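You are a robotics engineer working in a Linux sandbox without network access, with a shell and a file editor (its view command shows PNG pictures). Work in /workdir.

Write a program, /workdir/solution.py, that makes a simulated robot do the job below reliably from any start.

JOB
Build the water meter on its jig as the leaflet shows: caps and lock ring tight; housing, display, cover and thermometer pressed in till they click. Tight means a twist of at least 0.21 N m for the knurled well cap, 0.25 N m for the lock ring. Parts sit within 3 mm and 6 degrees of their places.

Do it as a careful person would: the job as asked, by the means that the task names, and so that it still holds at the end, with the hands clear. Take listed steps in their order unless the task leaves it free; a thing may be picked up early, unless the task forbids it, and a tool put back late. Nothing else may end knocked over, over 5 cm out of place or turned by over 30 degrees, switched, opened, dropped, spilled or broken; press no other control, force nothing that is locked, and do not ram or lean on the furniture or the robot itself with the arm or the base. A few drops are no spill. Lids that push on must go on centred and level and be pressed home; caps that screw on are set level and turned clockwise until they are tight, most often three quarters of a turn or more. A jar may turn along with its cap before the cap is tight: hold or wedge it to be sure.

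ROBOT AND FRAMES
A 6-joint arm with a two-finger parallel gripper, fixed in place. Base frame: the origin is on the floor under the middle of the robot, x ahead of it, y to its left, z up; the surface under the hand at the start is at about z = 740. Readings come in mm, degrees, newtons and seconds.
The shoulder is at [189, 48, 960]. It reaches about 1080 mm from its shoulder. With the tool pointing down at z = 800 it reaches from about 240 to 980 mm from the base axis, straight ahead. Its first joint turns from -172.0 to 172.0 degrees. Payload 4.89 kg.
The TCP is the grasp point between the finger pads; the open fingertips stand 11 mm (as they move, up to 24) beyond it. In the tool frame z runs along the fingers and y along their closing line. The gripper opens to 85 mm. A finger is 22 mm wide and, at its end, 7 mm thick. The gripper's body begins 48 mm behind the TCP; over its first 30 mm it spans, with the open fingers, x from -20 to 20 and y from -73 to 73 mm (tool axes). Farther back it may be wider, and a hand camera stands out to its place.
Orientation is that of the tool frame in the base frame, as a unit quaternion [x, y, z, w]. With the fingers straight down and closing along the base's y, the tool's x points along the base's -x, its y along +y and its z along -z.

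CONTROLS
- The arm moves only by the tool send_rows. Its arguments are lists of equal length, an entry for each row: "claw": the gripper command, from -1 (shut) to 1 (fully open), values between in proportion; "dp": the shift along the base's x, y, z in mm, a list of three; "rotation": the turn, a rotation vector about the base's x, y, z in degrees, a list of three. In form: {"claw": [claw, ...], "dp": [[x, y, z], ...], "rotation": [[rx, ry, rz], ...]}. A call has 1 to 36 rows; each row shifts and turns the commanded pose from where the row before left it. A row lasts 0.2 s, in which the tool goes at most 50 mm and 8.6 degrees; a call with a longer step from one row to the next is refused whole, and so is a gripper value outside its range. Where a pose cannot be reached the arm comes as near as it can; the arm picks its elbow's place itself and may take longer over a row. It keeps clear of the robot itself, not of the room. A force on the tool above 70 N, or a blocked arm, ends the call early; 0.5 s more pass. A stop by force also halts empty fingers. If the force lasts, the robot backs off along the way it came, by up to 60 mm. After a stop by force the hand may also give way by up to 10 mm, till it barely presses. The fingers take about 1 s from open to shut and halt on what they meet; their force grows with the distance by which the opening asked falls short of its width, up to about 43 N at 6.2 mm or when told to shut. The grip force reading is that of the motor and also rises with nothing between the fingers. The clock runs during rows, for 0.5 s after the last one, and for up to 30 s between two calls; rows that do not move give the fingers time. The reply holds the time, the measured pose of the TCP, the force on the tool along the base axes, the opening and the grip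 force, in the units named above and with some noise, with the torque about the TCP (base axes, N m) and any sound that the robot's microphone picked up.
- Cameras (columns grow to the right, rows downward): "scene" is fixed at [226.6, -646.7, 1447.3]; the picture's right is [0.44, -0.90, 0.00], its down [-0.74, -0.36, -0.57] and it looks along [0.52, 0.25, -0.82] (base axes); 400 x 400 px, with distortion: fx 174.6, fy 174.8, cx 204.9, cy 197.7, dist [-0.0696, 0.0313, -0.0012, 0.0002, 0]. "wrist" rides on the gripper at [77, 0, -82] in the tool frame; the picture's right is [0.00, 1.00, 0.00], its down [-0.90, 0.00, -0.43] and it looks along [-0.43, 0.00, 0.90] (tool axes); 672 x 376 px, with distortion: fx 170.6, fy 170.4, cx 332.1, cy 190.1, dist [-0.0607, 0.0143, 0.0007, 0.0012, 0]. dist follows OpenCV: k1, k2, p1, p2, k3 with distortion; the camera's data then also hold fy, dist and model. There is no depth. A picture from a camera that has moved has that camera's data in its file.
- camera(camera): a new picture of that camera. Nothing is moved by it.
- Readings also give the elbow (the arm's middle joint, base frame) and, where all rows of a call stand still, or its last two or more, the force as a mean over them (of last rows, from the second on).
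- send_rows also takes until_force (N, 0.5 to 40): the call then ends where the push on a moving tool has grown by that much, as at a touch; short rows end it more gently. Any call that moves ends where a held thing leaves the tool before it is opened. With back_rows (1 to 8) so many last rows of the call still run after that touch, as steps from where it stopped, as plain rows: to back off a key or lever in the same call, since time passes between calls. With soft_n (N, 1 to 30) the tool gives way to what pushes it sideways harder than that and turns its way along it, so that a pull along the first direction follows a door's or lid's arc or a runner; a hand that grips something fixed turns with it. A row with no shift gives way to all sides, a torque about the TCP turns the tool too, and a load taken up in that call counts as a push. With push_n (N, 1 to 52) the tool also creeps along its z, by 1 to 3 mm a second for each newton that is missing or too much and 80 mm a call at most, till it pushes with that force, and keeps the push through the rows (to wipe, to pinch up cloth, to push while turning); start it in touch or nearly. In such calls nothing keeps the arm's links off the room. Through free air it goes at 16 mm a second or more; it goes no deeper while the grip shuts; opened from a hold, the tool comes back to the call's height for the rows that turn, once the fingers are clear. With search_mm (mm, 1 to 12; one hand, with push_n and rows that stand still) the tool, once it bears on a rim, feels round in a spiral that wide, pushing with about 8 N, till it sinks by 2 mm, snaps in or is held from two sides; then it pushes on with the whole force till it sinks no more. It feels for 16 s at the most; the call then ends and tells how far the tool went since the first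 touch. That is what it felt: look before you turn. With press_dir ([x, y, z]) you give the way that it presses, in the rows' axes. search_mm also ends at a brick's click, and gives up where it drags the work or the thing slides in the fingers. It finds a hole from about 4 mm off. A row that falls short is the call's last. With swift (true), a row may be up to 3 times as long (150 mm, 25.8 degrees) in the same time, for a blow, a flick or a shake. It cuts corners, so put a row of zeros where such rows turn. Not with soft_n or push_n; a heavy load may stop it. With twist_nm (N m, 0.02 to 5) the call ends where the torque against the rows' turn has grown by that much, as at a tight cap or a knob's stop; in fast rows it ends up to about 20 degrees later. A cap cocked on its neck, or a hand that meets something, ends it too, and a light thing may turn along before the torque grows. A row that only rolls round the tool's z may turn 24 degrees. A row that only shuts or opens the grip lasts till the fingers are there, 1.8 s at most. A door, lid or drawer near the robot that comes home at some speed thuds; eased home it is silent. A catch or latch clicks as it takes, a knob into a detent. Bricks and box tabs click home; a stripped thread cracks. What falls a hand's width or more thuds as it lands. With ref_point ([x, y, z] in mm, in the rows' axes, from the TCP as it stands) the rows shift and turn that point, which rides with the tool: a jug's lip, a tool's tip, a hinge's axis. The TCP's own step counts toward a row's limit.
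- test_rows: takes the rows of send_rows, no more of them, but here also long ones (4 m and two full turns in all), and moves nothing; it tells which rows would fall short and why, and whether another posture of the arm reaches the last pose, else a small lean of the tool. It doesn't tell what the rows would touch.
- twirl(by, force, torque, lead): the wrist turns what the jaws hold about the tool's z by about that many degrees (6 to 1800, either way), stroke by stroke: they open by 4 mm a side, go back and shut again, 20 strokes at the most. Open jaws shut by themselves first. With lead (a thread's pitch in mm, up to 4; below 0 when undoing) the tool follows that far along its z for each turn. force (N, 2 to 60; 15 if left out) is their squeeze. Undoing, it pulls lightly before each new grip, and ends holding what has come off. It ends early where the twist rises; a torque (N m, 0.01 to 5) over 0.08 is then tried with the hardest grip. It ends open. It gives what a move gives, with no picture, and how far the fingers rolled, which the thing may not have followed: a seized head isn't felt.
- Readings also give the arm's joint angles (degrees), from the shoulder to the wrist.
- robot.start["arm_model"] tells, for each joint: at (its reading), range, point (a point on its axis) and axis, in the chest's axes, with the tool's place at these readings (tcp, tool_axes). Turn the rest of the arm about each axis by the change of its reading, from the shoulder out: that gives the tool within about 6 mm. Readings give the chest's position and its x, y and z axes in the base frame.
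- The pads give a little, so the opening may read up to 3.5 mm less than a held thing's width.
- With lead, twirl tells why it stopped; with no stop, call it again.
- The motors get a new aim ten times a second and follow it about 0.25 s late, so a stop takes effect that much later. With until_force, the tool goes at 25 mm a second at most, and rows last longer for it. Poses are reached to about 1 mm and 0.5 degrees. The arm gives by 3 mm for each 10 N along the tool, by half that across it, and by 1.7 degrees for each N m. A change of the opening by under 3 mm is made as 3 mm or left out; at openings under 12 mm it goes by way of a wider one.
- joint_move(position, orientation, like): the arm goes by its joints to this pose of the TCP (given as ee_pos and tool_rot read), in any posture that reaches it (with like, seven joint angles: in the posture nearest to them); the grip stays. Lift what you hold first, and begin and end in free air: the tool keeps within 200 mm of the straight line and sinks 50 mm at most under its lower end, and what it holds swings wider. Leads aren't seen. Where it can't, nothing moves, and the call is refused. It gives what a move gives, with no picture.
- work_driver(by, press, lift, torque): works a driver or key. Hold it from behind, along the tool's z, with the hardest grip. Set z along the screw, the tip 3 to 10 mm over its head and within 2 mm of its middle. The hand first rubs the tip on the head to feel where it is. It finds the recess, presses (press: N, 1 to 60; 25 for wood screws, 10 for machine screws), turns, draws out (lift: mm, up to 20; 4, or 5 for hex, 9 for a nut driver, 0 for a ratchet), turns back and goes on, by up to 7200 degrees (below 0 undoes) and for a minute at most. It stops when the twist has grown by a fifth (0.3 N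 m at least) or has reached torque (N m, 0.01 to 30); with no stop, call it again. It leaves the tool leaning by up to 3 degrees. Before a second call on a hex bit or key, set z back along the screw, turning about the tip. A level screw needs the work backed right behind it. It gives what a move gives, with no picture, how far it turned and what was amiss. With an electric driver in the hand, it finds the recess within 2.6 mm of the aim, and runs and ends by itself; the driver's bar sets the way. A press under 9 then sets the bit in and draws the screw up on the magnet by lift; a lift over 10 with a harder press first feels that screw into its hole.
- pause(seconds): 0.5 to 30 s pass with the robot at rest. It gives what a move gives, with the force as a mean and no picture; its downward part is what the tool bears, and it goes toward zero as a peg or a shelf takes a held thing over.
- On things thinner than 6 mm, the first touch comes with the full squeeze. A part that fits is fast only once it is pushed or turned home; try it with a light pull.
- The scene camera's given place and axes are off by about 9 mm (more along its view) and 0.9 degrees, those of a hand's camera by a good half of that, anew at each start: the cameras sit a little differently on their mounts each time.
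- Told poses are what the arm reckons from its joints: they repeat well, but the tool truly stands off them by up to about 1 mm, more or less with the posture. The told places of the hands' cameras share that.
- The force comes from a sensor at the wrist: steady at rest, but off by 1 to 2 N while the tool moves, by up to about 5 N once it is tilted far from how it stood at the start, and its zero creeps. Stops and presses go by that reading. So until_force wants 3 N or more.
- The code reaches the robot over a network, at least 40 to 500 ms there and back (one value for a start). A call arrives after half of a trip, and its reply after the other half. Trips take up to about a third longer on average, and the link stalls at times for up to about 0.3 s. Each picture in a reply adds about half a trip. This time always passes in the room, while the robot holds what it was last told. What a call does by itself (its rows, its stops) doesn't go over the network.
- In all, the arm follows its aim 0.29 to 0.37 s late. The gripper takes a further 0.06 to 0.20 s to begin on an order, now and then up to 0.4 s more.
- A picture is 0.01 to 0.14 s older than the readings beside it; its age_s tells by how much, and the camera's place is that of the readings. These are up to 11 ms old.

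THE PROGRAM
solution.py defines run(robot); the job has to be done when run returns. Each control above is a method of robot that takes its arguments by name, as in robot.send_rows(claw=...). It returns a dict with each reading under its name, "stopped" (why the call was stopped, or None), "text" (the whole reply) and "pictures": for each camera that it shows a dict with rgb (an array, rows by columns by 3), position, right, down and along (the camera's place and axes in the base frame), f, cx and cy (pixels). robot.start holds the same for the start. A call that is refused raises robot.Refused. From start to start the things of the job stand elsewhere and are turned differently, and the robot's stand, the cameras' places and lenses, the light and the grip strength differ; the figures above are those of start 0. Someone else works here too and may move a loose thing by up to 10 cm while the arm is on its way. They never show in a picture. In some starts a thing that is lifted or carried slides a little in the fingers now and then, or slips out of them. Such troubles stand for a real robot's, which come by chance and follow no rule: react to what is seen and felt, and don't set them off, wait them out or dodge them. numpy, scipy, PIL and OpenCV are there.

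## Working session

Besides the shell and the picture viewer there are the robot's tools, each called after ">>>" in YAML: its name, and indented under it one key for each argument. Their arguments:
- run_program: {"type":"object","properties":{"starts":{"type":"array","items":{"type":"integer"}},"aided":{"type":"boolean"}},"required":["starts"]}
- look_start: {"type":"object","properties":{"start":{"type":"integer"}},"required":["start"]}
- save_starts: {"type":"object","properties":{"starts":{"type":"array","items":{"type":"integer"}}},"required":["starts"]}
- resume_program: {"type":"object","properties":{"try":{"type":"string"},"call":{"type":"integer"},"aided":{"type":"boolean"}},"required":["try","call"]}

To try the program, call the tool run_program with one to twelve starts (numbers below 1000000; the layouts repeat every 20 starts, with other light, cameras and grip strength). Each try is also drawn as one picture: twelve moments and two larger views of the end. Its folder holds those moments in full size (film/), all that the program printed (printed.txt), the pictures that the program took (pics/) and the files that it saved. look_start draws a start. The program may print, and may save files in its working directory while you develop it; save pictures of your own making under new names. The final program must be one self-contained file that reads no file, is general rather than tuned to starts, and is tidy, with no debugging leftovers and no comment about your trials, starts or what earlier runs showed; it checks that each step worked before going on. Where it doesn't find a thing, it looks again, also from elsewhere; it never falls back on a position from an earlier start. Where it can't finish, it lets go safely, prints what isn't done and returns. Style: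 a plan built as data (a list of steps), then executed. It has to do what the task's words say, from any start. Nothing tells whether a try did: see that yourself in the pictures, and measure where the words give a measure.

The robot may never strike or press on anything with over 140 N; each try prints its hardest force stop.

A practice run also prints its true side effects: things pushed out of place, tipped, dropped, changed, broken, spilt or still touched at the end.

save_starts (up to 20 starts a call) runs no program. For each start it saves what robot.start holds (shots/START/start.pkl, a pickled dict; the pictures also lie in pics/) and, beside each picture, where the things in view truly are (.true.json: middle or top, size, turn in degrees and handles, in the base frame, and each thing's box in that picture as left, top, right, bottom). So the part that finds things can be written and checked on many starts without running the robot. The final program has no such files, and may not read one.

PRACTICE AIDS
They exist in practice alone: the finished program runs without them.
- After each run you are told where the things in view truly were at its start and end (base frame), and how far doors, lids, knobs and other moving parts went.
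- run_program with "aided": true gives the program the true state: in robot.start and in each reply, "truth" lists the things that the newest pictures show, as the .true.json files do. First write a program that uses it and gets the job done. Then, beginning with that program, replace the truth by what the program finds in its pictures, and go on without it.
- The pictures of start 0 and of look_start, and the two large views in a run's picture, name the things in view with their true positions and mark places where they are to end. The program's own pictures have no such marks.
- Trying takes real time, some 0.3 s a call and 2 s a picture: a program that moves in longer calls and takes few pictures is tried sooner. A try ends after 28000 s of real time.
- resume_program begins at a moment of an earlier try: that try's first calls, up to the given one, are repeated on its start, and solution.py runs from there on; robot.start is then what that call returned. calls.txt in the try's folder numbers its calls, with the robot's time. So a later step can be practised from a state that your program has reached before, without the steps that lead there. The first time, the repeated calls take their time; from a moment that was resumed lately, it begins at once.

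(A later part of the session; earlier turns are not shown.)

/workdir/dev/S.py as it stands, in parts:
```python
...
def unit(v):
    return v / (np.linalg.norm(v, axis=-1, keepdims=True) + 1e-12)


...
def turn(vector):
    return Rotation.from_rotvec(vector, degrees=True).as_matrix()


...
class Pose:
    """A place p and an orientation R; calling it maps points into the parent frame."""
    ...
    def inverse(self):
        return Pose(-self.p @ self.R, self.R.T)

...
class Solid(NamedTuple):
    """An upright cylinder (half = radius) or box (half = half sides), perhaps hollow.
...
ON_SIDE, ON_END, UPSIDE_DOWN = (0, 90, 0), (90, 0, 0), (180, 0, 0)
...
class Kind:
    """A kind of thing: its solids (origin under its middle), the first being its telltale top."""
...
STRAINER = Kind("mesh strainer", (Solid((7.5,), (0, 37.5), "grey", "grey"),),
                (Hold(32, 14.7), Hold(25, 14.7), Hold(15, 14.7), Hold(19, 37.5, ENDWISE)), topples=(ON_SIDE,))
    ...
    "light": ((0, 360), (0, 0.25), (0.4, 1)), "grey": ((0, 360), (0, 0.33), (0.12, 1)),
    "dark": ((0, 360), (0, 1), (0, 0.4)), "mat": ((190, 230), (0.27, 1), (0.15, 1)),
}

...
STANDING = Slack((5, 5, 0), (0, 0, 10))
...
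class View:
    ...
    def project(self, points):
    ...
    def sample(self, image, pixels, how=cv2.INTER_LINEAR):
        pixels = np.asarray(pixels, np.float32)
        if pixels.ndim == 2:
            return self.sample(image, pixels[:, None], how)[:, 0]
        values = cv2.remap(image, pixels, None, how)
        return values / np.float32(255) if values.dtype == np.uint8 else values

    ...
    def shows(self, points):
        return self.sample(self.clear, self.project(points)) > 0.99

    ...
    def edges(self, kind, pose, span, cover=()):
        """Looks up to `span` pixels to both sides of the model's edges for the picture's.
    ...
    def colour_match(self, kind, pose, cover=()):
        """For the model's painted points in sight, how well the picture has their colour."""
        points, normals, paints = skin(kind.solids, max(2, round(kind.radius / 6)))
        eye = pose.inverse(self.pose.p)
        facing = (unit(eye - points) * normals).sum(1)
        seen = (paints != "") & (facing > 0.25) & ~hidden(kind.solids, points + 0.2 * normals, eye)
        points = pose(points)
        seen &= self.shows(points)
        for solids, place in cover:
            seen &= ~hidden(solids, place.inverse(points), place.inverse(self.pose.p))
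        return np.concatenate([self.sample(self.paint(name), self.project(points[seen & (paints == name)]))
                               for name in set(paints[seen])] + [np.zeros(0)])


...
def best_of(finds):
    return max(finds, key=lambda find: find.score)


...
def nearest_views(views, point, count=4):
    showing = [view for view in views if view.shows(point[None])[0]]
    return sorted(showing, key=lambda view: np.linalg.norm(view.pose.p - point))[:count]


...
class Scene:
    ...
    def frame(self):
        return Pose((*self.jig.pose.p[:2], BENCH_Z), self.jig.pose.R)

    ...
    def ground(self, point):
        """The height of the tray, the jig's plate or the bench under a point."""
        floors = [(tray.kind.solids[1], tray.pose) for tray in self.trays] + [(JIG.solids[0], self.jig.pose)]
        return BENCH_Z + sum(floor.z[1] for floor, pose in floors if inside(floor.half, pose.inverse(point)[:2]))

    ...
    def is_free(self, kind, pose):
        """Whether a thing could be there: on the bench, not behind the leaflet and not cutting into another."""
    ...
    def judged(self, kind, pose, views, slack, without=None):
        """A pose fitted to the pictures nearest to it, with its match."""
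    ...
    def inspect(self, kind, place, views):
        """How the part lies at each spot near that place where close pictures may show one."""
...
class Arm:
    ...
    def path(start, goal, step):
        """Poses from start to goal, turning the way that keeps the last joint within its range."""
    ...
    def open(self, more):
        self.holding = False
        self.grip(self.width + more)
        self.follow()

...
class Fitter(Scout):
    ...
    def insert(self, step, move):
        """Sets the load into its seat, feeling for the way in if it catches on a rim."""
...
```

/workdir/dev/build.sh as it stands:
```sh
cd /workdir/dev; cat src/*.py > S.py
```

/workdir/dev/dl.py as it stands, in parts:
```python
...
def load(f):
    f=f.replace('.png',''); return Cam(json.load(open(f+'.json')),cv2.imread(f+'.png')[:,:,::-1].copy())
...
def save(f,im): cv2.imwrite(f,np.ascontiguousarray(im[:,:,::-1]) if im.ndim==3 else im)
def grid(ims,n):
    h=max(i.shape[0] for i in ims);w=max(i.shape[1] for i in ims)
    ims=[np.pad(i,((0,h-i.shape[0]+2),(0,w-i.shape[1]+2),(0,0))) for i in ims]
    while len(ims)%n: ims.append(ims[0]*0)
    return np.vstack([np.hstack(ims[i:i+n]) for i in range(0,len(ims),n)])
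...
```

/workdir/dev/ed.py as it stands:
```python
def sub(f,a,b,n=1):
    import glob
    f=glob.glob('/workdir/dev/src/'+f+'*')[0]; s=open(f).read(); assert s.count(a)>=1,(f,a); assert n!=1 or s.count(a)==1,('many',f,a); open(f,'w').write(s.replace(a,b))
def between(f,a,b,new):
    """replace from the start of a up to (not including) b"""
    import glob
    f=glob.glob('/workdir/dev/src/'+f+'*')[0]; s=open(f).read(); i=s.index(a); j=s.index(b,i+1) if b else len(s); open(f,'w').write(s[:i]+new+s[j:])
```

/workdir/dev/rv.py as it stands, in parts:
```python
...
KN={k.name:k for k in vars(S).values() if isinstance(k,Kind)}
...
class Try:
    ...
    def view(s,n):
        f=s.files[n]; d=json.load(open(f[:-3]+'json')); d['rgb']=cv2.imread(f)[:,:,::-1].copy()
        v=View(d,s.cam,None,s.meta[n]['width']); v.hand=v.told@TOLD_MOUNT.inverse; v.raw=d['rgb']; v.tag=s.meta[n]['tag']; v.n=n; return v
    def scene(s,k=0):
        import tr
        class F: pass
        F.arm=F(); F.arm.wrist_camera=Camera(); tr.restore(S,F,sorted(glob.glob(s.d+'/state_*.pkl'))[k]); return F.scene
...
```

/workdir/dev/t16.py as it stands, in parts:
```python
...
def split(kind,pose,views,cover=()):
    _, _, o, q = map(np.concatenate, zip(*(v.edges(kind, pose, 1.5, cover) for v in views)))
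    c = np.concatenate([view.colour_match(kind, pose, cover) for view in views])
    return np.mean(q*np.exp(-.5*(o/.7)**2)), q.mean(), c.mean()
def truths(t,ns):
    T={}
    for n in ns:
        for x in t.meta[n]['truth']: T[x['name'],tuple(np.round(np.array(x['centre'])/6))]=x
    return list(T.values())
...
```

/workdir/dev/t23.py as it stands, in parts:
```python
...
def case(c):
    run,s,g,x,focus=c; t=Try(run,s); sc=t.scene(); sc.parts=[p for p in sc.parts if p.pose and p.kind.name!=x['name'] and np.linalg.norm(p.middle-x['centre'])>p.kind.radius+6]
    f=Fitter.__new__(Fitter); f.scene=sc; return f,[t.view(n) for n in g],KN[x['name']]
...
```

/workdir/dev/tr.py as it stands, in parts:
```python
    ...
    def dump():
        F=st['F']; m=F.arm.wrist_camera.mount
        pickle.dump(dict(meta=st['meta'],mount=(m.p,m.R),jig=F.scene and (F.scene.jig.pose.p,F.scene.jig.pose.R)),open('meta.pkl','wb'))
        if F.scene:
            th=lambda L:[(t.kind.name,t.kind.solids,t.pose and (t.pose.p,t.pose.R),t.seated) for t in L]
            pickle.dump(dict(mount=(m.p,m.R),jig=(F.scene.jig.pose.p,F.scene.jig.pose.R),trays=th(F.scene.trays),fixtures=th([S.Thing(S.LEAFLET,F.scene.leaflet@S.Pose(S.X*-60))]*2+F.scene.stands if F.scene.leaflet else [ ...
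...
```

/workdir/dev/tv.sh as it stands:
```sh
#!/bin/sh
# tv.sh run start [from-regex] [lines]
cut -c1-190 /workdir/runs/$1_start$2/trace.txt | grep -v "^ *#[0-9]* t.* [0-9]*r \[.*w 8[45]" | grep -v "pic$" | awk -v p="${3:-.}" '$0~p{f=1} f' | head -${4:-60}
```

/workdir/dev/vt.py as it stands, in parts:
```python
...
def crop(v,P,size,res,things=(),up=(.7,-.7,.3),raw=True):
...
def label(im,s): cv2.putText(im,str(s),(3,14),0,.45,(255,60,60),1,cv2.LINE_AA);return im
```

View /workdir/dev/a.png

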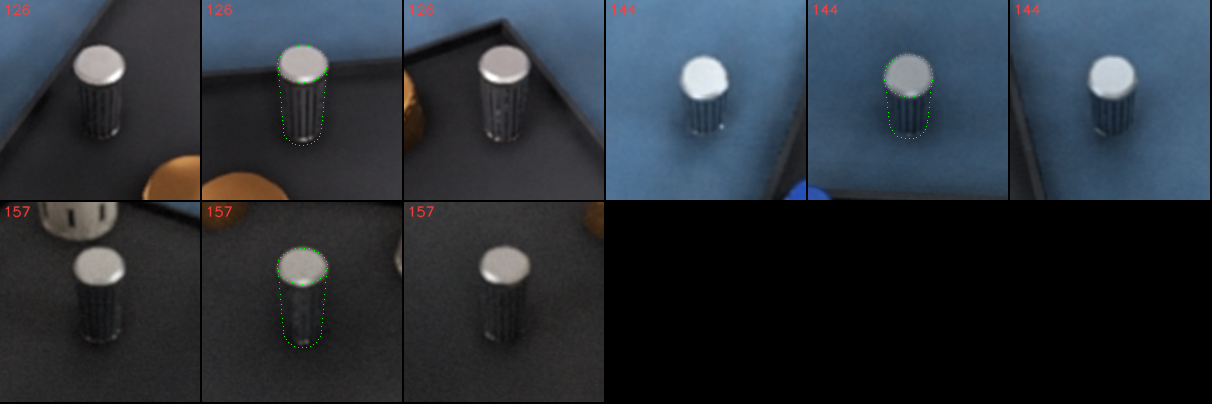

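```bash
cd /workdir/dev; cat > t37.py <<'E'
from t23 import *
C=pickle.load(open('close.pkl','rb')); ims=[]
for c in C:
    x=c[3]
    if 'strainer' not in x['name'] or x['tilt']<20: continue
    f,V,k=case(c)
    ims+=[label(crop(v,x['centre'],70,70/200,[],up=Z),c[1]) for i,v in enumerate(V)]
t=Try(19,144); fr=t.scene().frame
ns=[n for n,e in t.meta.items() if e['tag'].endswith('look_round')]
for P in ((397.8,44.2,11.5),(278.3,157.2,7.5)):
    V=nearest_views([t.view(n) for n in ns],fr(P),3)
    ims+=[label(crop(v,fr(P),70,70/200,[],up=Z),'phantom') for v in V]
dl.save('a.png',dl.grid(ims,6))
E
python3 t37.py
```

```text
(no output)
```

View /workdir/dev/a.png

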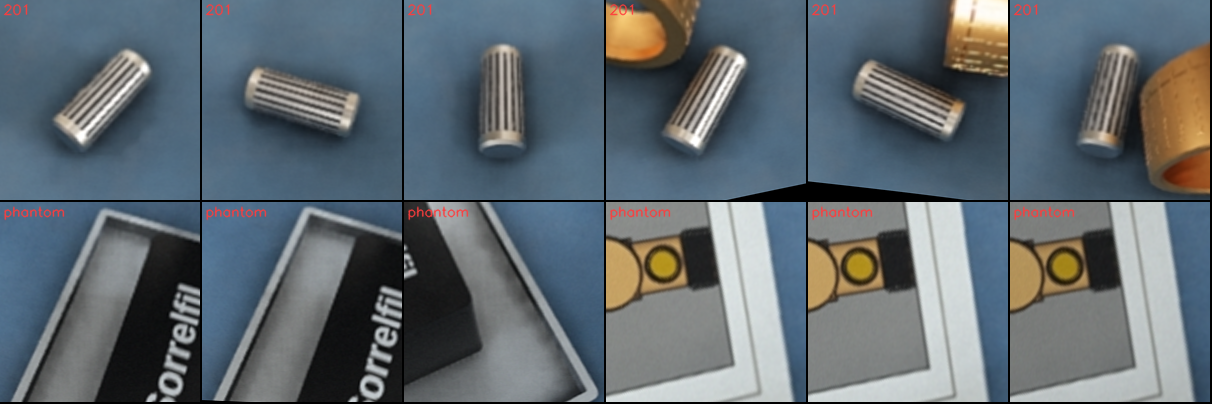

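```bash
cd /workdir/dev; cat > t38.py <<'E'
"""survey scores at the true places, by kind and ground"""
from t16 import *
import collections
R=collections.defaultdict(list); ims=[]
want=sys.argv[1:]
for d in sorted(glob.glob('/workdir/runs/01[679]_start*')+glob.glob('/workdir/runs/02*_start*')):
    run,s=d.split('/')[-1].split('_start')
    try: t=Try(run,s); sc=t.scene(); assert sc.trays
    except Exception: continue
    ns=[n for n,e in t.meta.items() if e['tag'].strip()=='take_bearings'][1:14]; V=[t.view(n) for n in ns]; sc.parts=[]
    for x in truths(t,ns):
        k=KN.get(x['name'])
        if not k or not k.holds or x['tilt']>3 or (want and not any(w in k.name for w in want)): continue
        pose=Pose((*x['centre'][:2],x['foot_top_z'][0]),yaw=x['yaw'])
        f=max((sc.judged(k,pose@Pose(yaw=y),V,STANDING) for y in (0,90)[:1+bool(k.period)]),key=lambda f:f.score)
        g='mat' if sc.ground(pose.p)==BENCH_Z else 'white' if sc.frame.inverse(pose.p)[0]>0 else 'dark'
        vv=nearest_views(V,f.middle)
        if not vv: continue
        e,q,c=split(k,f.pose,vv); R[k.name,g].append((f.score,e,c))
        if g=='mat' and want: ims.append(label(crop(vv[0],f.middle,80,80/170,[],up=Z),f'{s} {f.score:.2f}'))
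for key in sorted(R):
    a=np.array(R[key]); print(f'{key[0][-12:]:12} {key[1]:5} n{len(a):2} score min {a[:,0].min():.2f} mean {a[:,0].mean():.2f} | edge {a[:,1].min():.2f} {a[:,1].mean():.2f} | colour {a[:,2].min():.2f} {a[:,2].mean():.2f}')
if ims: dl.save('a.png',dl.grid(ims[:27],9))
E
time python3 t38.py
```

```text
bowl seal    dark  n34 score min 0.52 mean 0.67 | edge 0.61 0.73 | colour 0.84 0.92
isplay block mat   n 9 score min 0.71 mean 0.79 | edge 0.71 0.79 | colour 1.00 1.00
isplay block white n12 score min 0.61 mean 0.75 | edge 0.61 0.75 | colour 0.99 1.00
drive magnet mat   n12 score min 0.41 mean 0.55 | edge 0.44 0.56 | colour 0.93 0.98
drive magnet white n22 score min 0.43 mean 0.57 | edge 0.47 0.60 | colour 0.82 0.94
head cover   white n33 score min 0.53 mean 0.68 | edge 0.57 0.73 | colour 0.90 0.92
head housing white n34 score min 0.37 mean 0.56 | edge 0.45 0.62 | colour 0.71 0.90
impeller     dark  n33 score min 0.47 mean 0.58 | edge 0.47 0.58 | colour 0.95 0.99
impeller     mat   n 1 score min 0.58 mean 0.58 | edge 0.62 0.62 | colour 0.94 0.94
led well cap dark  n61 score min 0.41 mean 0.65 | edge 0.50 0.69 | colour 0.57 0.95
led well cap mat   n 7 score min 0.49 mean 0.58 | edge 0.56 0.66 | colour 0.70 0.87
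lithium cell mat   n27 score min 0.25 mean 0.56 | edge 0.39 0.62 | colour 0.64 0.90
lithium cell white n38 score min 0.42 mean 0.64 | edge 0.46 0.68 | colour 0.86 0.94
lock ring    dark  n34 score min 0.59 mean 0.76 | edge 0.62 0.77 | colour 0.85 0.98
ring chamber dark  n34 score min 0.68 mean 0.75 | edge 0.69 0.75 | colour 0.93 0.99
esh strainer dark  n26 score min 0.40 mean 0.56 | edge 0.43 0.58 | colour 0.82 0.97
esh strainer mat   n 8 score min 0.30 mean 0.57 | edge 0.62 0.69 | colour 0.40 0.83
ircuit board white n34 score min 0.49 mean 0.61 | edge 0.55 0.67 | colour 0.87 0.91
rn cartridge dark  n20 score min 0.54 mean 0.65 | edge 0.57 0.67 | colour 0.91 0.97
rn cartridge mat   n14 score min 0.46 mean 0.60 | edge 0.49 0.61 | colour 0.94 0.97
sealing bell dark  n34 score min 0.57 mean 0.66 | edge 0.58 0.68 | colour 0.94 0.98
shield ring  mat   n 2 score min 0.40 mean 0.49 | edge 0.45 0.51 | colour 0.89 0.94
shield ring  white n32 score min 0.50 mean 0.63 | edge 0.50 0.63 | colour 1.00 1.00
real	2m10.099s
user	2m7.825s
sys	0m0.590s
```

```bash
cd /workdir/dev; cp -r src src_ctx6; cat > t39.py <<'E'
from t23 import *
C=pickle.load(open('close.pkl','rb'))
cases=[]
for c in C:
    x=c[3]
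    if 'strainer' not in x['name']: continue
    f,V,k=case(c); b=best_of(f.scene.inspect(k,c[4],V)); cases.append((c[1],f.scene,V,b.pose))
t=Try(19,144); sc=t.scene(); fr=sc.frame; sc.parts=[p for p in sc.parts if p.kind is not STRAINER]
ns=[n for n,e in t.meta.items() if e['tag'].endswith('look_round')]; VV=[t.view(n) for n in ns]
for P,y in (((397.8,44.2,11.5),-24),((280.9,40.7,11.5),-23),((430.3,-9.3,11.5),-23),((278.3,157.2,7.5),-23)):
    for yy in (y,y+90):
        pose=fr@Pose(P,turn(Z*yy)@turn(ON_SIDE)); V=nearest_views(VV,pose(Z*19),3)
        a=sc.judged(STRAINER,pose,V,STANDING)
        if a.score>.2: cases.append(('ph',sc,V,a.pose))
def K(r,h,e='tbs'): return Kind('s',(Solid((7.5,),(37.5-h,37.5),'pale','steel',e),Solid((r,),(h,37.5-h),'','steel','s'),Solid((7.5,),(0,h),'pale','steel',e)))
print([c[0] for c in cases])
for name,k in [('now',STRAINER),('plain',Kind('s',(Solid((7.5,),(0,37.5),'pale','steel'),)))]+[((r,h),K(r,h)) for r in (7.5,7,6.5) for h in (2,3,4)]:
    print(name,[round(sc.judged(k,pose,V,STANDING).score,2) for _,sc,V,pose in cases])
E
python3 - <<'E'
import sys; sys.path.insert(0,'/workdir/dev')
from ed import *
sub('c_','''    "dark": ((0, 360), (0, 1), (0, 0.4)), "mat": ((190, 230), (0.27, 1), (0.15, 1)),
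''','''    "steel": ((0, 360), (0, 0.33), (0.12, 1)), "dark": ((0, 360), (0, 1), (0, 0.4)),
    "mat": ((190, 230), (0.27, 1), (0.15, 1)),
''')
sub('c_','''        points = pose(points)
        seen &= self.shows(points)
''','''        seen &= (paints != "steel") | (normals @ pose.R[2] > 0.5)       # steel flanks mirror the ground
        points = pose(points)
        seen &= self.shows(points)
''')
E
sh build.sh; python3 t39.py; cat o_up.txt | tail -50
```

```text
['126', '201', '201', '144', '157']
now [np.float64(0.55), np.float64(0.51), np.float64(0.51), np.float64(0.25), np.float64(0.4)]
plain [np.float64(0.57), np.float64(0.51), np.float64(0.51), np.float64(0.25), np.float64(0.44)]
(7.5, 2) [np.float64(0.5), np.float64(0.43), np.float64(0.4), np.float64(0.2), np.float64(0.4)]
(7.5, 3) [np.float64(0.5), np.float64(0.43), np.float64(0.42), np.float64(0.21), np.float64(0.37)]
(7.5, 4) [np.float64(0.47), np.float64(0.46), np.float64(0.46), np.float64(0.21), np.float64(0.35)]
(7, 2) [np.float64(0.46), np.float64(0.39), np.float64(0.35), np.float64(0.19), np.float64(0.38)]
(7, 3) [np.float64(0.48), np.float64(0.38), np.float64(0.36), np.float64(0.19), np.float64(0.35)]
(7, 4) [np.float64(0.45), np.float64(0.41), np.float64(0.39), np.float64(0.2), np.float64(0.34)]
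(6.5, 2) [np.float64(0.36), np.float64(0.39), np.float64(0.34), np.float64(0.16), np.float64(0.31)]
(6.5, 3) [np.float64(0.37), np.float64(0.39), np.float64(0.36), np.float64(0.16), np.float64(0.29)]
(6.5, 4) [np.float64(0.35), np.float64(0.41), np.float64(0.4), np.float64(0.14), np.float64(0.28)]
015 0 rive magnet true t  0 -> t  0 d 1.5 s0.49 rival 0.15 7.3s 
015 0 ead housing true t  0 -> t  0 d 1.5 s0.52 rival 0.16 27.7s 
015 0 ithium cell true t  0 -> t  0 d 0.8 s0.59 rival 0.06 14.7s 
015 1 rive magnet true t  0 -> t  0 d 1.1 s0.49 rival 0.24 9.1s 
015 1 ead housing true t  0 -> t  0 d 1.2 s0.55 rival 0.16 27.7s 
015 1 ithium cell true t  0 -> t  0 d 0.7 s0.54 rival 0.07 8.3s 
015 1 ithium cell true t  0 -> t  0 d 1.0 s0.64 rival 0.03 10.9s 
016 100 ead housing true t  0 -> t  0 d 0.9 s0.69 rival 0.20 24.9s 
016 106 ead housing true t  0 -> t  0 d 1.1 s0.56 rival 0.15 24.1s 
016 106 impeller    true t  0 -> t  0 d 0.8 s0.60 rival 0.14 15.7s 
016 106 ithium cell true t  0 -> t  0 d 0.8 s0.61 rival 0.08 11.5s 
016 106 ithium cell true t  0 -> t  0 d 1.0 s0.52 rival 0.03 12.1s 
016 108 ead housing true t  0 -> t  0 d 0.7 s0.62 rival 0.19 18.0s 
016 108 ithium cell true t  0 -> t  0 d 0.6 s0.65 rival 0.00 15.0s 
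016 109 ed well cap true t  0 -> t  0 d 0.4 s0.65 rival 0.00 7.4s 
016 110 ead housing true t  0 -> t  0 d 0.5 s0.59 rival 0.18 19.0s 
```

```bash
cd /workdir/dev; cat > t40.py <<'E'
from t23 import *
C=pickle.load(open('close.pkl','rb'))
for c in C:
    x=c[3]
    if 'strainer' not in x['name'] or c[1]!='144': continue
    f,V,k=case(c); pose=Pose((*x['centre'][:2],x['foot_top_z'][0]))
    k=Kind('s',(Solid((7.5,),(0,37.5),'pale','steel'),)); a=f.scene.judged(k,pose,V,STANDING); print(a.score,split(k,a.pose,V), a.pose.p-pose.p)
    for v in V:
        rgb=v.sample(v.rgb,v.project(a.pose(np.array([[0,0,37.5],[3,0,37.5],[0,3,37.5]])))); print(rgb.round(2).tolist(), cv2.cvtColor(rgb[None],cv2.COLOR_RGB2HSV)[0].round(2).tolist())
    print([(round(b.score,2),f.scene.frame.inverse(b.middle),b.pose.tilt) for b in f.scene.inspect(k,c[4],V)])
t=Try(19,144); sc=t.scene(); fr=sc.frame; sc.parts=[p for p in sc.parts if p.kind is not STRAINER]
ns=[n for n,e in t.meta.items() if e['tag'].endswith('look_round')]
for i in range(0,len(ns),3):
    V=[t.view(n) for n in ns[i:i+3]]; P=V[1].pose.p+fr.R@np.array([0,65,0]); print(i,fr.inverse(P).round(),[(round(b.score,2),fr.inverse(b.middle).round().tolist(),round(b.pose.tilt)) for b in sorted(sc.inspect(STRAINER,P,V),key=lambda b:-b.score)[:2]]) if i<27 else 0
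E
python3 t40.py
```

```text
0.49383530760396 (np.float64(0.4940134508255529), np.float32(0.7500591), np.float64(0.999639396009774)) [ 0.2  1.6 -0. ]
[[0.8700000047683716, 0.8999999761581421, 0.9300000071525574], [0.8600000143051147, 0.8999999761581421, 0.9200000166893005], [0.8799999952316284, 0.9100000262260437, 0.9399999976158142]] [[205.8300018310547, 0.05999999865889549, 0.9300000071525574], [198.55999755859375, 0.05999999865889549, 0.9200000166893005], [205.86000061035156, 0.05999999865889549, 0.9399999976158142]]
[[0.5799999833106995, 0.6000000238418579, 0.6200000047683716], [0.5799999833106995, 0.6100000143051147, 0.6200000047683716], [0.5799999833106995, 0.6100000143051147, 0.6200000047683716]] [[198.72999572753906, 0.07000000029802322, 0.6200000047683716], [201.69000244140625, 0.07000000029802322, 0.6200000047683716], [200.5500030517578, 0.05999999865889549, 0.6200000047683716]]
[[0.7599999904632568, 0.800000011920929, 0.8299999833106995], [0.7699999809265137, 0.8100000023841858, 0.8500000238418579], [0.7599999904632568, 0.800000011920929, 0.8299999833106995]] [[204.1300048828125, 0.09000000357627869, 0.8299999833106995], [206.14999389648438, 0.09000000357627869, 0.8500000238418579], [205.1699981689453, 0.09000000357627869, 0.8299999833106995]]
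[(np.float64(0.23), array([-195. ,   37. ,    7.5]), np.float64(89.99999999860583)), (np.float64(0.2), array([-216. ,   37.2,    7.5]), np.float64(89.99999999556279)), (np.float64(0.49), array([-226.2,   74.4,   18.7]), np.float64(0.00011459347208369784))]
0 [430.  35. 109.] [(np.float64(0.33), [417.0, 45.0, 12.0], 90), (np.float64(0.33), [429.0, 34.0, 12.0], 90)]
3 [-224.   74.  161.] [(np.float64(0.28), [-187.0, 33.0, 11.0], 90), (np.float64(0.26), [-224.0, 33.0, 11.0], 90)]
6 [301.  37. 108.] [(np.float64(0.32), [290.0, 41.0, 12.0], 90), (np.float64(0.12), [260.0, 32.0, 23.0], 0)]
9 [-390.   61.  109.] [(np.float64(0.16), [-353.0, 28.0, 16.0], 84), (np.float64(0.16), [-377.0, 28.0, 17.0], 93)]
12 [ 310. -148.  109.] [(np.float64(0.12), [323.0, -137.0, 12.0], 90), (np.float64(0.09), [311.0, -176.0, 10.0], 91)]
15 [283. 179. 327.] [(np.float64(0.31), [278.0, 160.0, 8.0], 90), (np.float64(0.2), [268.0, 148.0, 19.0], 5)]
18 [280. 178. 328.] [(np.float64(0.26), [279.0, 161.0, 15.0], 84), (np.float64(0.25), [279.0, 180.0, 19.0], 0)]
21 [-225.   72.  162.] [(np.float64(0.24), [-187.0, 33.0, 11.0], 90), (np.float64(0.24), [-227.0, 33.0, 10.0], 90)]
24 [420.  43. 109.] [(np.float64(0.37), [430.0, 5.0, 12.0], 90), (np.float64(0.35), [429.0, 37.0, 12.0], 90)]
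```

```bash
cd /workdir/dev; cat > t39.py <<'E'
from t23 import *
C=pickle.load(open('close.pkl','rb'))
cases=[]; PL=Kind('s',(Solid((7.5,),(0,37.5),'pale','steel'),),topples=(ON_SIDE,))
for c in C:
    x=c[3]
    if 'strainer' not in x['name']: continue
    f,V,k=case(c); b=best_of(f.scene.inspect(PL,c[4],V)); cases.append((c[1],f.scene,V,b.pose))
t=Try(19,144); sc=t.scene(); fr=sc.frame; sc.parts=[p for p in sc.parts if p.kind is not STRAINER]
ns=[n for n,e in t.meta.items() if e['tag'].endswith('look_round')]
for i in (0,3,6,15,24):
    V=[t.view(n) for n in ns[i:i+3]]; P=V[1].pose.p+fr.R@np.array([0,65,0])
    cases+=[('ph',sc,V,b.pose) for b in sc.inspect(PL,P,V) if b.score>.27 and b.pose.tilt>45]
def K(r,h,e='tbs',e2='tbs'): return Kind('s',(Solid((7.5,),(37.5-h,37.5),'pale','steel',e),Solid((r,),(h,37.5-h),'','steel','s'),Solid((7.5,),(0,h),'pale','steel',e2)))
print([c[0] for c in cases])
for name,k in [('plain',PL)]+[((r,h),K(r,h)) for r in (7.5,7.2) for h in (3,4,5)]:
    print(name,*[f'{sc.judged(k,pose,V,STANDING).score:.2f}' for _,sc,V,pose in cases])
pickle.dump([(n,pose.p,pose.R) for n,_,_,pose in cases],open('t39.pk','wb'))
# balanced score: the weakest of the edge directions in the picture
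def balanced(k,pose,V):
    out=[]
    for v in V:
        pts,sl,o,q=v.edges(k,pose,1.5); m=q*np.exp(-.5*(o/.7)**2); a=np.abs(unit(sl)@pose.R[:,2])**2
        out.append(((m*a).sum()/a.sum(),(m*(1-a)).sum()/(1-a).sum()))
    return np.mean(out,0)
for n,sc,V,pose in cases: print(n,np.round(balanced(PL,sc.judged(PL,pose,V,STANDING).pose,V),2).tolist(),end=' | ')
E
python3 t39.py; cat o_up.txt | tail -n +17 | grep -c . ; grep BAD o_up.txt
```

```text
['126', '201', '201', '144', '157', 'ph', 'ph', 'ph', 'ph', 'ph', 'ph', 'ph', 'ph']
plain 0.57 0.51 0.51 0.49 0.44 0.37 0.37 0.35 0.31 0.36 0.35 0.38 0.41
(7.5, 3) 0.50 0.43 0.42 0.46 0.37 0.31 0.31 0.28 0.26 0.29 0.31 0.35 0.32
(7.5, 4) 0.47 0.46 0.46 0.44 0.35 0.31 0.30 0.28 0.26 0.28 0.31 0.32 0.32
(7.5, 5) 0.46 0.42 0.41 0.42 0.34 0.31 0.29 0.27 0.26 0.28 0.29 0.32 0.31
(7.2, 3) 0.50 0.41 0.39 0.44 0.36 0.30 0.29 0.26 0.25 0.29 0.31 0.33 0.30
(7.2, 4) 0.47 0.44 0.42 0.42 0.35 0.30 0.28 0.25 0.26 0.28 0.32 0.31 0.30
(7.2, 5) 0.45 0.42 0.38 0.42 0.34 0.30 0.28 0.24 0.25 0.28 0.29 0.30 0.29
126 [0.71, 0.54] | 201 [0.38, 0.59] | 201 [0.42, 0.58] | 144 [0.6, 0.48] | 157 [0.65, 0.4] | ph [0.28, 0.31] | ph [0.14, 0.43] | ph [0.04, 0.44] | ph [0.11, 0.41] | ph [0.04, 0.43] | ph [0.2, 0.41] | ph [0.25, 0.41] | ph [0.03, 0.5] | 71
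016 117 ithium cell true t  0 -> t  0 d38.3 s0.60 rival 0.48 10.4s BAD
017 201 rcuit board true t  0 -> t  0 d13.1 s0.16 rival 0.05 1.2s BAD
017 212 ead housing true t  0 -> t  0 d 6.7 s0.23 rival 0.21 13.1s BAD
017 212 ithium cell true t  0 -> t  0 d43.6 s0.60 rival 0.58 10.4s BAD
019 144 sh strainer true t  0 -> t 90 d50.0 s0.22 rival 0.22 6.6s BAD
```

```bash
cd /workdir/dev; cat > t41.py <<'E'
from t23 import *
C=pickle.load(open('close.pkl','rb')); ims=[]
for c in C:
    x=c[3]
    if (c[1],x['name']) in (('201','meter circuit board'),('212','head housing')):
        f,V,k=case(c); pose=Pose((*x['centre'][:2],x['foot_top_z'][0]),yaw=x['yaw'])
        a=max((f.scene.judged(k,pose@Pose(yaw=y),V,STANDING) for y in (0,90)),key=lambda f:f.score)
        print(c[:3],f.scene.frame.inverse(pose.p).round(),f.scene.frame.inverse(c[4]).round(),round(a.score,2),np.round(split(k,a.pose,V),2),f.scene.is_free(k,a.pose))
        ims+=[label(crop(v,a.middle,150,150/200,[(k,a.pose)]*(i==1),up=Z),c[1]) for i,v in enumerate(V)]
dl.save('a.png',dl.grid(ims,6))
E
python3 t41.py; tail -30 o_up.txt | awk '{print $2,$(NF-6),$(NF-4),$(NF-3),$(NF-1)}' | tr '\n' ';'
```

```text
('017', '201', [50, 52, 54]) [ 357. -114.   14.] [ 326. -137.  110.] 0.65 [0.7 0.9 0.9] True
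('017', '212', [38, 40, 42]) [232.  38.   4.] [253.  17. 123.] 0.66 [0.7 0.8 1. ] True
203 0 0.8 s0.34 0.05;211 0 1.6 s0.58 0.04;211 0 1.6 s0.52 0.14;212 d s0.23 rival 13.1s;212 0 2.0 s0.58 0.15;212 0 s0.60 rival 10.4s;144 90 s0.22 rival 6.6s;144 0 1.3 s0.43 0.00;145 0 0.7 s0.66 0.00;145 0 1.0 s0.63 0.19;145 0 0.7 s0.66 0.26;148 0 1.3 s0.55 0.13;148 0 0.9 s0.51 0.15;148 0 0.8 s0.62 0.12;148 0 0.9 s0.68 0.03;149 0 1.1 s0.67 0.00;149 0 0.7 s0.70 0.00;150 0 0.8 s0.47 0.12;153 0 0.7 s0.59 0.21;154 0 0.5 s0.70 0.10;157 0 1.2 s0.40 0.11;157 0 1.3 s0.49 0.13;157 0 3.7 s0.35 0.22;157 0 1.2 s0.43 0.37;157 0 1.4 s0.52 0.15;157 0 1.5 s0.60 0.16;157 0 1.0 s0.61 0.00;157 7 2.3 s0.29 0.06;159 0 1.3 s0.63 0.00;159 0 0.6 s0.70 0.00;
```

View /workdir/dev/a.png

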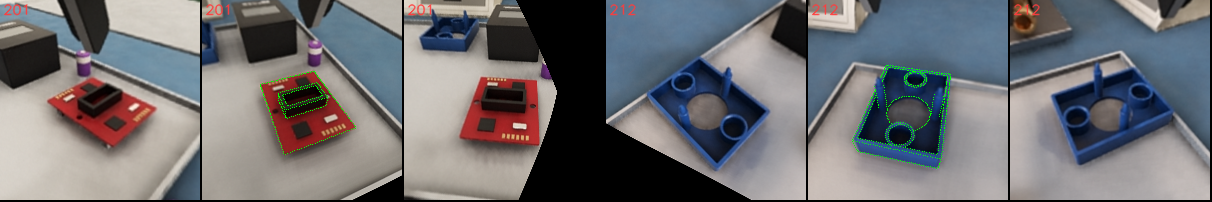

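```bash
cd /workdir/runs; for d in 01[4-9]_start*; do [ -f $d/trace.txt ] && awk -v d=$d '/^==/{k=$2" "$3} /left the tool/{print d, k, "|", prev, "|", $0} /^ *#[0-9]+ t/{prev=$1" "$3" "$4" "$5" "$6" "$7}' $d/trace.txt | sed 's/F \[.*w/w/; s/STOP.*//' | tr -s ' ' | cut -c1-200; done; grep -h -m2 -A3 "left the tool" 019_start149/calls.txt | cut -c1-400
```

```text
016_start100 knurled well | #127 3r [-231.9 -7. 97.7] F | #128 t304.2 11r [-83.7 -3.9 116.3] w 6: the held thing left the tool; the commanded 
016_start109 lock ring | #301 3r [-211.8 -84.5 96.2] F | #302 t633.8 10r [ -0.4 -0.1 150. ] w 10: the held thing left the tool; the commanded
016_start110 impeller real | #723 3r [ 15.4 -145.2 28.2] | #725 t1531.2 3r [ 15.7 -146.1 90.7] w 3: the held thing left the tool; the commanded 
016_start118 shield ring | #305 3r [252.7 -91.4 32.5] F | #307 t698.0 3r [252.7 -91.6 89.3] w 3: the held thing left the tool; the commanded 
017_start126 head housing | #303 8r push_n=25.4 [ 0.2 1.2 | #304 t697.4 8r push_n=2.4 [ -0.1 0.2 113. ] w 8: the held thing left the tool; the commanded 
017_start128 lithium cell | #339 5r until_force=5 [ 225.8 -223.3 | #340 t788.4 3r [ 225.6 -223.6 27.5] w 2: the held thing left the tool; the commanded 
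017_start137 plug-in thermometer | #380 3r [ 190.3 -173.2 92.5] | #381 t855.7 25r [ -1.8 -140.4 93. ] w 25: the held thing left the tool; the commanded
019_start145 plug-in thermometer | #387 3r [262.9 -0.3 30.8] F | #388 t885.8 3r [263.1 -0.1 90.1] w 3: the held thing left the tool; the commanded 
019_start145 head cover | #419 3r [369.3 29.7 105.8] F | #420 t957.4 15r [207.5 16.7 117.9] w 7: the held thing left the tool; the commanded 
019_start149 knurled well | #174 3r [ -3.1 -133.7 92.8] | #175 t434.6 11r [ 30.2 -58.5 108.6] w 6: the held thing left the tool; the commanded 
019_start149 knurled well | #272 11r [ 0.9 -139.2 93.9] | #273 t713.7 3r [ -1. -139.9 41.1] w 3: the held thing left the tool; the commanded 
019_start149 knurled well | #294 3r [ 13.7 -202.3 93.2] | #295 t767.2 11r [ 38.6 -83.4 92.7] w 6: the held thing left the tool; the commanded 
019_start154 knurled well | #125 3r [-262.8 -186.9 93.5] F | #126 t313.9 14r [ 29.3 -15.9 109.8] w 12: the held thing left the tool; the commanded
019_start157 meter circuit | #431 3r [ 366.4 -112.6 90.4] | #432 t1205.4 24r [ 67.1 -20.6 161.1] w 19: the held thing left the tool; the commanded
019_start157 display block | #568 8r push_n=2.2 [ -0.2 -0.6 | #569 t1511.4 3r [ -0.2 -0.4 200.2] w 3: the held thing left the tool; the commanded 
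019_start157 display block | #569 3r [ -0.2 -0.4 200.2] | !! the arm was stopped (stopped in row 3: the held thing left the tool; the commanded pose is now the measured one)
```

```bash
cd /workdir/dev; sh tv.sh 019 157 "^== meter circuit" 150 | cut -c1-170
```

```text
== meter circuit board real 4155 cpu 272 rss 265
 plan -> c0.8 g0.0 w16.8 [lean0 yaw-87 +14]->[lean0 yaw90 +14] False seat
 pick
  #425 t1192.3 25r [ 367.  -111.7   86.2] F [0.7 1.4 0.3] Tz 0.03 w 31.2 q 41 
  #426 t1193.6 2r [ 366.8 -112.1   67. ] F [0.3 1.  0.2] Tz 0.03 w 31.2 q 41 
  #427 pic TRUE [ 365.8 -111.7][14. 25.] y3 t0
  hover <meter circuit board 0.46 [ 366.1 -112.3   14. ] y3 t0.0> moved [ 0.4  0.5 -0. ]
  #428 t1195.4 2r [ 365.5 -112.4   51.9] F [0.5 1.3 0.5] Tz 0.03 w 31.2 q 41 
  #429 t1197.0 3r until_force=5 [ 365.8 -111.7   43.1] F [0.7 1.4 0.5] Tz 0.04 w 31.2 q 41 
  #430 t1199.1 3r [ 365.8 -111.7   43.3] F [0.5 1.2 0.4] Tz 0.05 w 16.8 q 41 
 insert
  lower
   #431 t1200.7 3r [ 366.4 -112.6   90.4] F [ 0.6  0.9 -0.2] Tz 0.02 w 16.8 q 41 
   #432 t1205.4 24r [ 67.1 -20.6 161.1] F [0.3 1.3 0. ] Tz 0.0 w 12.3 q -64 STOP row 19: the held thing left the tool; the commanded
   !! it slipped out of the fingers
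 look_round
  #434 pic TRUE [ 92.8 -75. ][ 0. 25.] y100 t17
  #436 pic TRUE [ 92.8 -75. ][ 0. 25.] y100 t17
  #438 pic TRUE [ 92.8 -75. ][ 0. 25.] y100 t17
 sight_in_seat -> <meter circuit board 0.01 [  0.1   0.2 111.2] y-0 t0.5>
 assign>0.38
     <meter circuit board 0.11 [ 93.9 -65.4  14. ] y107 t0.0>
     <meter circuit board 0.06 [ 80.1 -41.4  13.8] y1 t0.0>
 search
  look_round
   #440 pic TRUE [ 92.8 -75. ][ 0. 25.] y100 t17
   #442 pic TRUE [ 92.8 -75. ][ 0. 25.] y100 t17
   #445 pic TRUE [ 92.8 -75. ][ 0. 25.] y100 t17
  assign>0.50
      <meter circuit board 0.28 [ 94.1 -73.2   9.1] y100 t5.5>
      <meter circuit board 0.04 [ 102.8 -113.9    0. ] y104 t0.0>
  look_round
   #447 pic TRUE [ 92.8 -75. ][ 0. 25.] y100 t17
   #449 pic TRUE [ 92.8 -75. ][ 0. 25.] y100 t17
   #451 pic TRUE [ 92.8 -75. ][ 0. 25.] y100 t17
  assign>0.50
      <meter circuit board 0.28 [ 93.6 -72.9   2.8] y100 t5.6>
      <meter circuit board 0.28 [ 94.1 -73.2   9.1] y100 t5.5>
      <meter circuit board 0.09 [ 67.8 -76.7  14. ] y92 t0.0>
  look_round
   #453 pic TRUE [ 92.8 -75. ][ 0. 25.] y100 t17
   #455 pic TRUE [ 92.8 -75. ][ 0. 25.] y100 t17
   #457 pic TRUE [ 92.8 -75. ][ 0. 25.] y100 t17
  assign>0.50
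      <meter circuit board 0.28 [ 93.6 -72.9   2.8] y100 t5.6>
      <meter circuit board 0.28 [ 94.1 -73.2   9.1] y100 t5.5>
      <meter circuit board 0.22 [ 94.9 -74.9  14. ] y100 t0.0>
  assign>0.38
      <meter circuit board 0.28 [ 93.6 -72.9   2.8] y100 t5.6>
      <meter circuit board 0.28 [ 94.1 -73.2   9.1] y100 t5.5>
      <meter circuit board 0.22 [ 94.9 -74.9  14. ] y100 t0.0>
 search_bench
  #460 pic TRUE [ 92.8 -75. ][ 0. 25.] y100 t17
  #462 pic TRUE [ 92.8 -75. ][ 0. 25.] y100 t17
  #464 pic TRUE [ 92.8 -75. ][ 0. 25.] y100 t17
  #466 pic TRUE [ 92.8 -75. ][ 0. 25.] y100 t17
  #468 pic TRUE [ 92.8 -75. ][ 0. 25.] y100 t17
  #470 pic TRUE [ 92.8 -75. ][ 0. 25.] y100 t17
  #472 pic TRUE [ 92.8 -75. ][ 0. 25.] y100 t17
  #474 pic TRUE [ 92.8 -75. ][ 0. 25.] y100 t17
  #476 pic TRUE [ 92.8 -75. ][ 0. 25.] y100 t17
  #478 pic TRUE [ 92.8 -75. ][ 0. 25.] y100 t17
  #480 pic TRUE [ 92.8 -75. ][ 0. 25.] y100 t17
  #482 pic TRUE [ 92.8 -75. ][ 0. 25.] y100 t17
  #484 pic TRUE [ 92.8 -75. ][ 0. 25.] y100 t17
  search
   look_round
    #486 pic TRUE [ 92.8 -75. ][ 0. 25.] y100 t17
    #488 pic TRUE [ 92.8 -75. ][ 0. 25.] y100 t17
    #491 pic TRUE [ 92.8 -75. ][ 0. 25.] y100 t17
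   assign>0.50
       <meter circuit board 0.26 [ 94.5 -73.    0. ] y100 t0.0>
       <meter circuit board 0.06 [ 79.5 -28.7  14. ] y10 t0.0>
       <meter circuit board 0.04 [ 103.  -114.2    0. ] y105 t0.0>
   assign>0.38
       <meter circuit board 0.26 [ 94.5 -73.    0. ] y100 t0.0>
       <meter circuit board 0.06 [ 79.5 -28.7  14. ] y10 t0.0>
       <meter circuit board 0.04 [ 103.  -114.2    0. ] y105 t0.0>
  #494 pic TRUE [ 92.8 -75. ][ 0. 25.] y100 t17
  #496 pic TRUE [ 92.8 -75. ][ 0. 25.] y100 t17
  #498 pic TRUE [ 92.8 -75. ][ 0. 25.] y100 t17
  #500 pic TRUE [ 92.8 -75. ][ 0. 25.] y100 t17
  #502 pic TRUE [ 92.8 -75. ][ 0. 25.] y100 t17
  #504 pic TRUE [ 92.8 -75. ][ 0. 25.] y100 t17
  #506 pic TRUE [ 92.8 -75. ][ 0. 25.] y100 t17
  #509 pic TRUE [ 92.8 -75. ][ 0. 25.] y100 t17
  #512 pic TRUE [ 92.8 -75. ][ 0. 25.] y100 t17
  #514 pic TRUE [ 92.8 -75. ][ 0. 25.] y100 t17
  search
   look_round
    #516 pic TRUE [ 92.8 -75. ][ 0. 25.] y100 t17
    #518 pic TRUE [ 92.8 -75. ][ 0. 25.] y100 t17
    #520 pic TRUE [ 92.8 -75. ][ 0. 25.] y100 t17
   assign>0.50
       <meter circuit board 0.31 [ 93.8 -73.1   8.8] y100 t7.8>
       <meter circuit board 0.04 [ 103.1 -113.7    0. ] y105 t0.0>
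   assign>0.38
       <meter circuit board 0.31 [ 93.8 -73.1   8.8] y100 t7.8>
       <meter circuit board 0.04 [ 103.1 -113.7    0. ] y105 t0.0>
  assign>0.22 board:0.31
      <meter circuit board 0.31 [ 93.8 -73.1   8.8] y100 t7.8>
      <meter circuit board 0.28 [ 93.6 -72.9   2.8] y100 t5.6>
      <meter circuit board 0.28 [ 94.1 -73.2   9.1] y100 t5.5>
 plan -> c1.0 g0.0 w16.8 [lean8 yaw10 +14]->[lean0 yaw90 +14] False seat
 pick
  #522 t1419.5 12r [ 96.3 -76.6  88.6] F [1.2 1.3 0.2] Tz -0.03 w 31.2 q -24 
  #523 t1420.8 2r [ 95.4 -76.8  65.7] F [0.6 1.5 0.5] Tz -0.01 w 31.2 q -24 
  #524 pic TRUE [ 92.8 -75. ][ 0. 25.] y100 t17
  hover <meter circuit board 0.33 [ 94.6 -75.5   8.3] y100 t9.7> moved [-2.3  1.1 -0.6]
 plan -> c1.1 g0.0 w16.8 [lean10 yaw10 +14]->[lean0 yaw90 +14] False seat
 pick
  #525 t1422.9 2r [ 95.5 -76.4  87.3] F [ 0.9  2.5 -0.4] Tz -0.06 w 31.2 q -24 
  #526 t1424.2 2r [ 96.7 -79.7  88.1] F [ 1.5  1.8 -0.1] Tz -0.07 w 31.2 q -25 
  #527 t1425.5 2r [ 96.4 -80.3  64.9] F [0.6 1.3 0.7] Tz -0.02 w 31.2 q -25 
  #528 pic TRUE [ 92.8 -75. ][ 0. 25.] y100 t17
  hover <meter circuit board 0.38 [ 94.1 -75.3   7.9] y100 t12.2> moved [ 0.5  0.2 -0.3]
  #529 t1427.3 2r [ 96.3 -81.7  49.9] F [1.2 1.8 0.3] Tz -0.06 w 31.2 q -25 
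  #530 t1429.0 4r until_force=5 [ 96.6 -80.4  36.2] F [1.1 1.8 0.7] Tz -0.05 w 31.2 q -25 
  #531 t1431.3 3r [ 96.6 -80.4  36.3] F [1.  1.8 0.5] Tz -0.05 w 16.8 q -25 
 insert
  lower
   #532 t1433.2 4r [ 96.4 -80.9 133.6] F [0.8 1.8 0.1] Tz -0.06 w 16.8 q -25 
   #533 t1436.7 13r [ -1.    0.6 160.4] F [ 0.8  1.1 -0.2] Tz 0.02 w 16.8 q -89 
   #534 t1438.0 2r [ -1.    0.4 156.2] F [0.7 1.8 0.5] Tz 0.04 w 16.8 q -89 
   #535 t1439.6 8r until_force=4 [ -1.    0.2 150. ] F [1.1 2.1 0.3] Tz 0.04 w 16.8 q -89 STOP row 4: the force on the tool changed by as much as 
  height 9.7
  allow_for_slide
   #536 pic TRUE [-1.9 -0.1][117. 134.] y-180 t5
  slide? 9.7 held [ 0.6  0.  28.9]
  #537 t1443.5 12r push_n=6.5 soft_n=1 [ -1.2   0.1 149.8] F [1.4 1.6 6.7] Tz 0.06 w 16.8 q -89 
  allow_for_slide
   #538 pic TRUE [-1.9 -0.1][117. 134.] y-180 t5
  slide? 9.5 held [ 0.6  0.  28.9]
  #539 t1449.0 12r push_n=8.5 search_mm=4 [  0.2  -1.5 140.3] F [1.3 1.9 1.1] Tz 0.03 w 16.8 q -89 STOP row 12: it sank and bears again, or is held from tw stopped in row
 #540 t1450.7 3r [  0.2  -1.4 140.3] F [0.8 2.1 0.2] Tz 0.03 w 31.2 q -89 
 check
  #541 t1452.2 3r [  0.2  -1.6 185.3] F [ 1.1  1.8 -0.4] Tz 0.0 w 31.2 q -89 
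  #542 pic TRUE [-0.5 -1.5][111. 122.] y-180 t0
  sight_in_seat -> <meter circuit board 0.40 [  1.5  -1.3 111.1] y-0 t1.0>
== display block real 4717 cpu 315 rss 285
 plan -> c1.7 g0.0 w29.9 [lean0 yaw-17 +14]->[lean0 yaw90 +10] False seat
 pick
  #543 t1458.6 15r [ 254.6 -156.8   85. ] F [ 1.1  1.9 -0.1] Tz 0.02 w 44.1 q -21 
  #544 t1459.9 2r [ 254.3 -157.3   61. ] F [1.  1.6 0.4] Tz 0.05 w 44.1 q -21 
  #545 pic TRUE [ 252.6 -157. ][ 4. 21.] y-107 t0
  hover <display block 0.64 [ 253.7 -157.3    4. ] y-107 t0.0> moved [-0.   0.3  0. ] print 0.111
  #546 t1461.6 2r [ 253.6 -157.    46.4] F [0.7 1.9 0.4] Tz 0.04 w 44.1 q -20 
  #547 t1463.4 4r until_force=5 [ 253.5 -157.    34. ] F [ 1.3  1.9 -0.2] Tz 0.03 w 44.1 q -20 
  #548 t1465.8 3r [ 253.6 -156.9   34.2] F [1.3 1.7 0.2] Tz 0.03 w 30.0 q -20 
 insert
```

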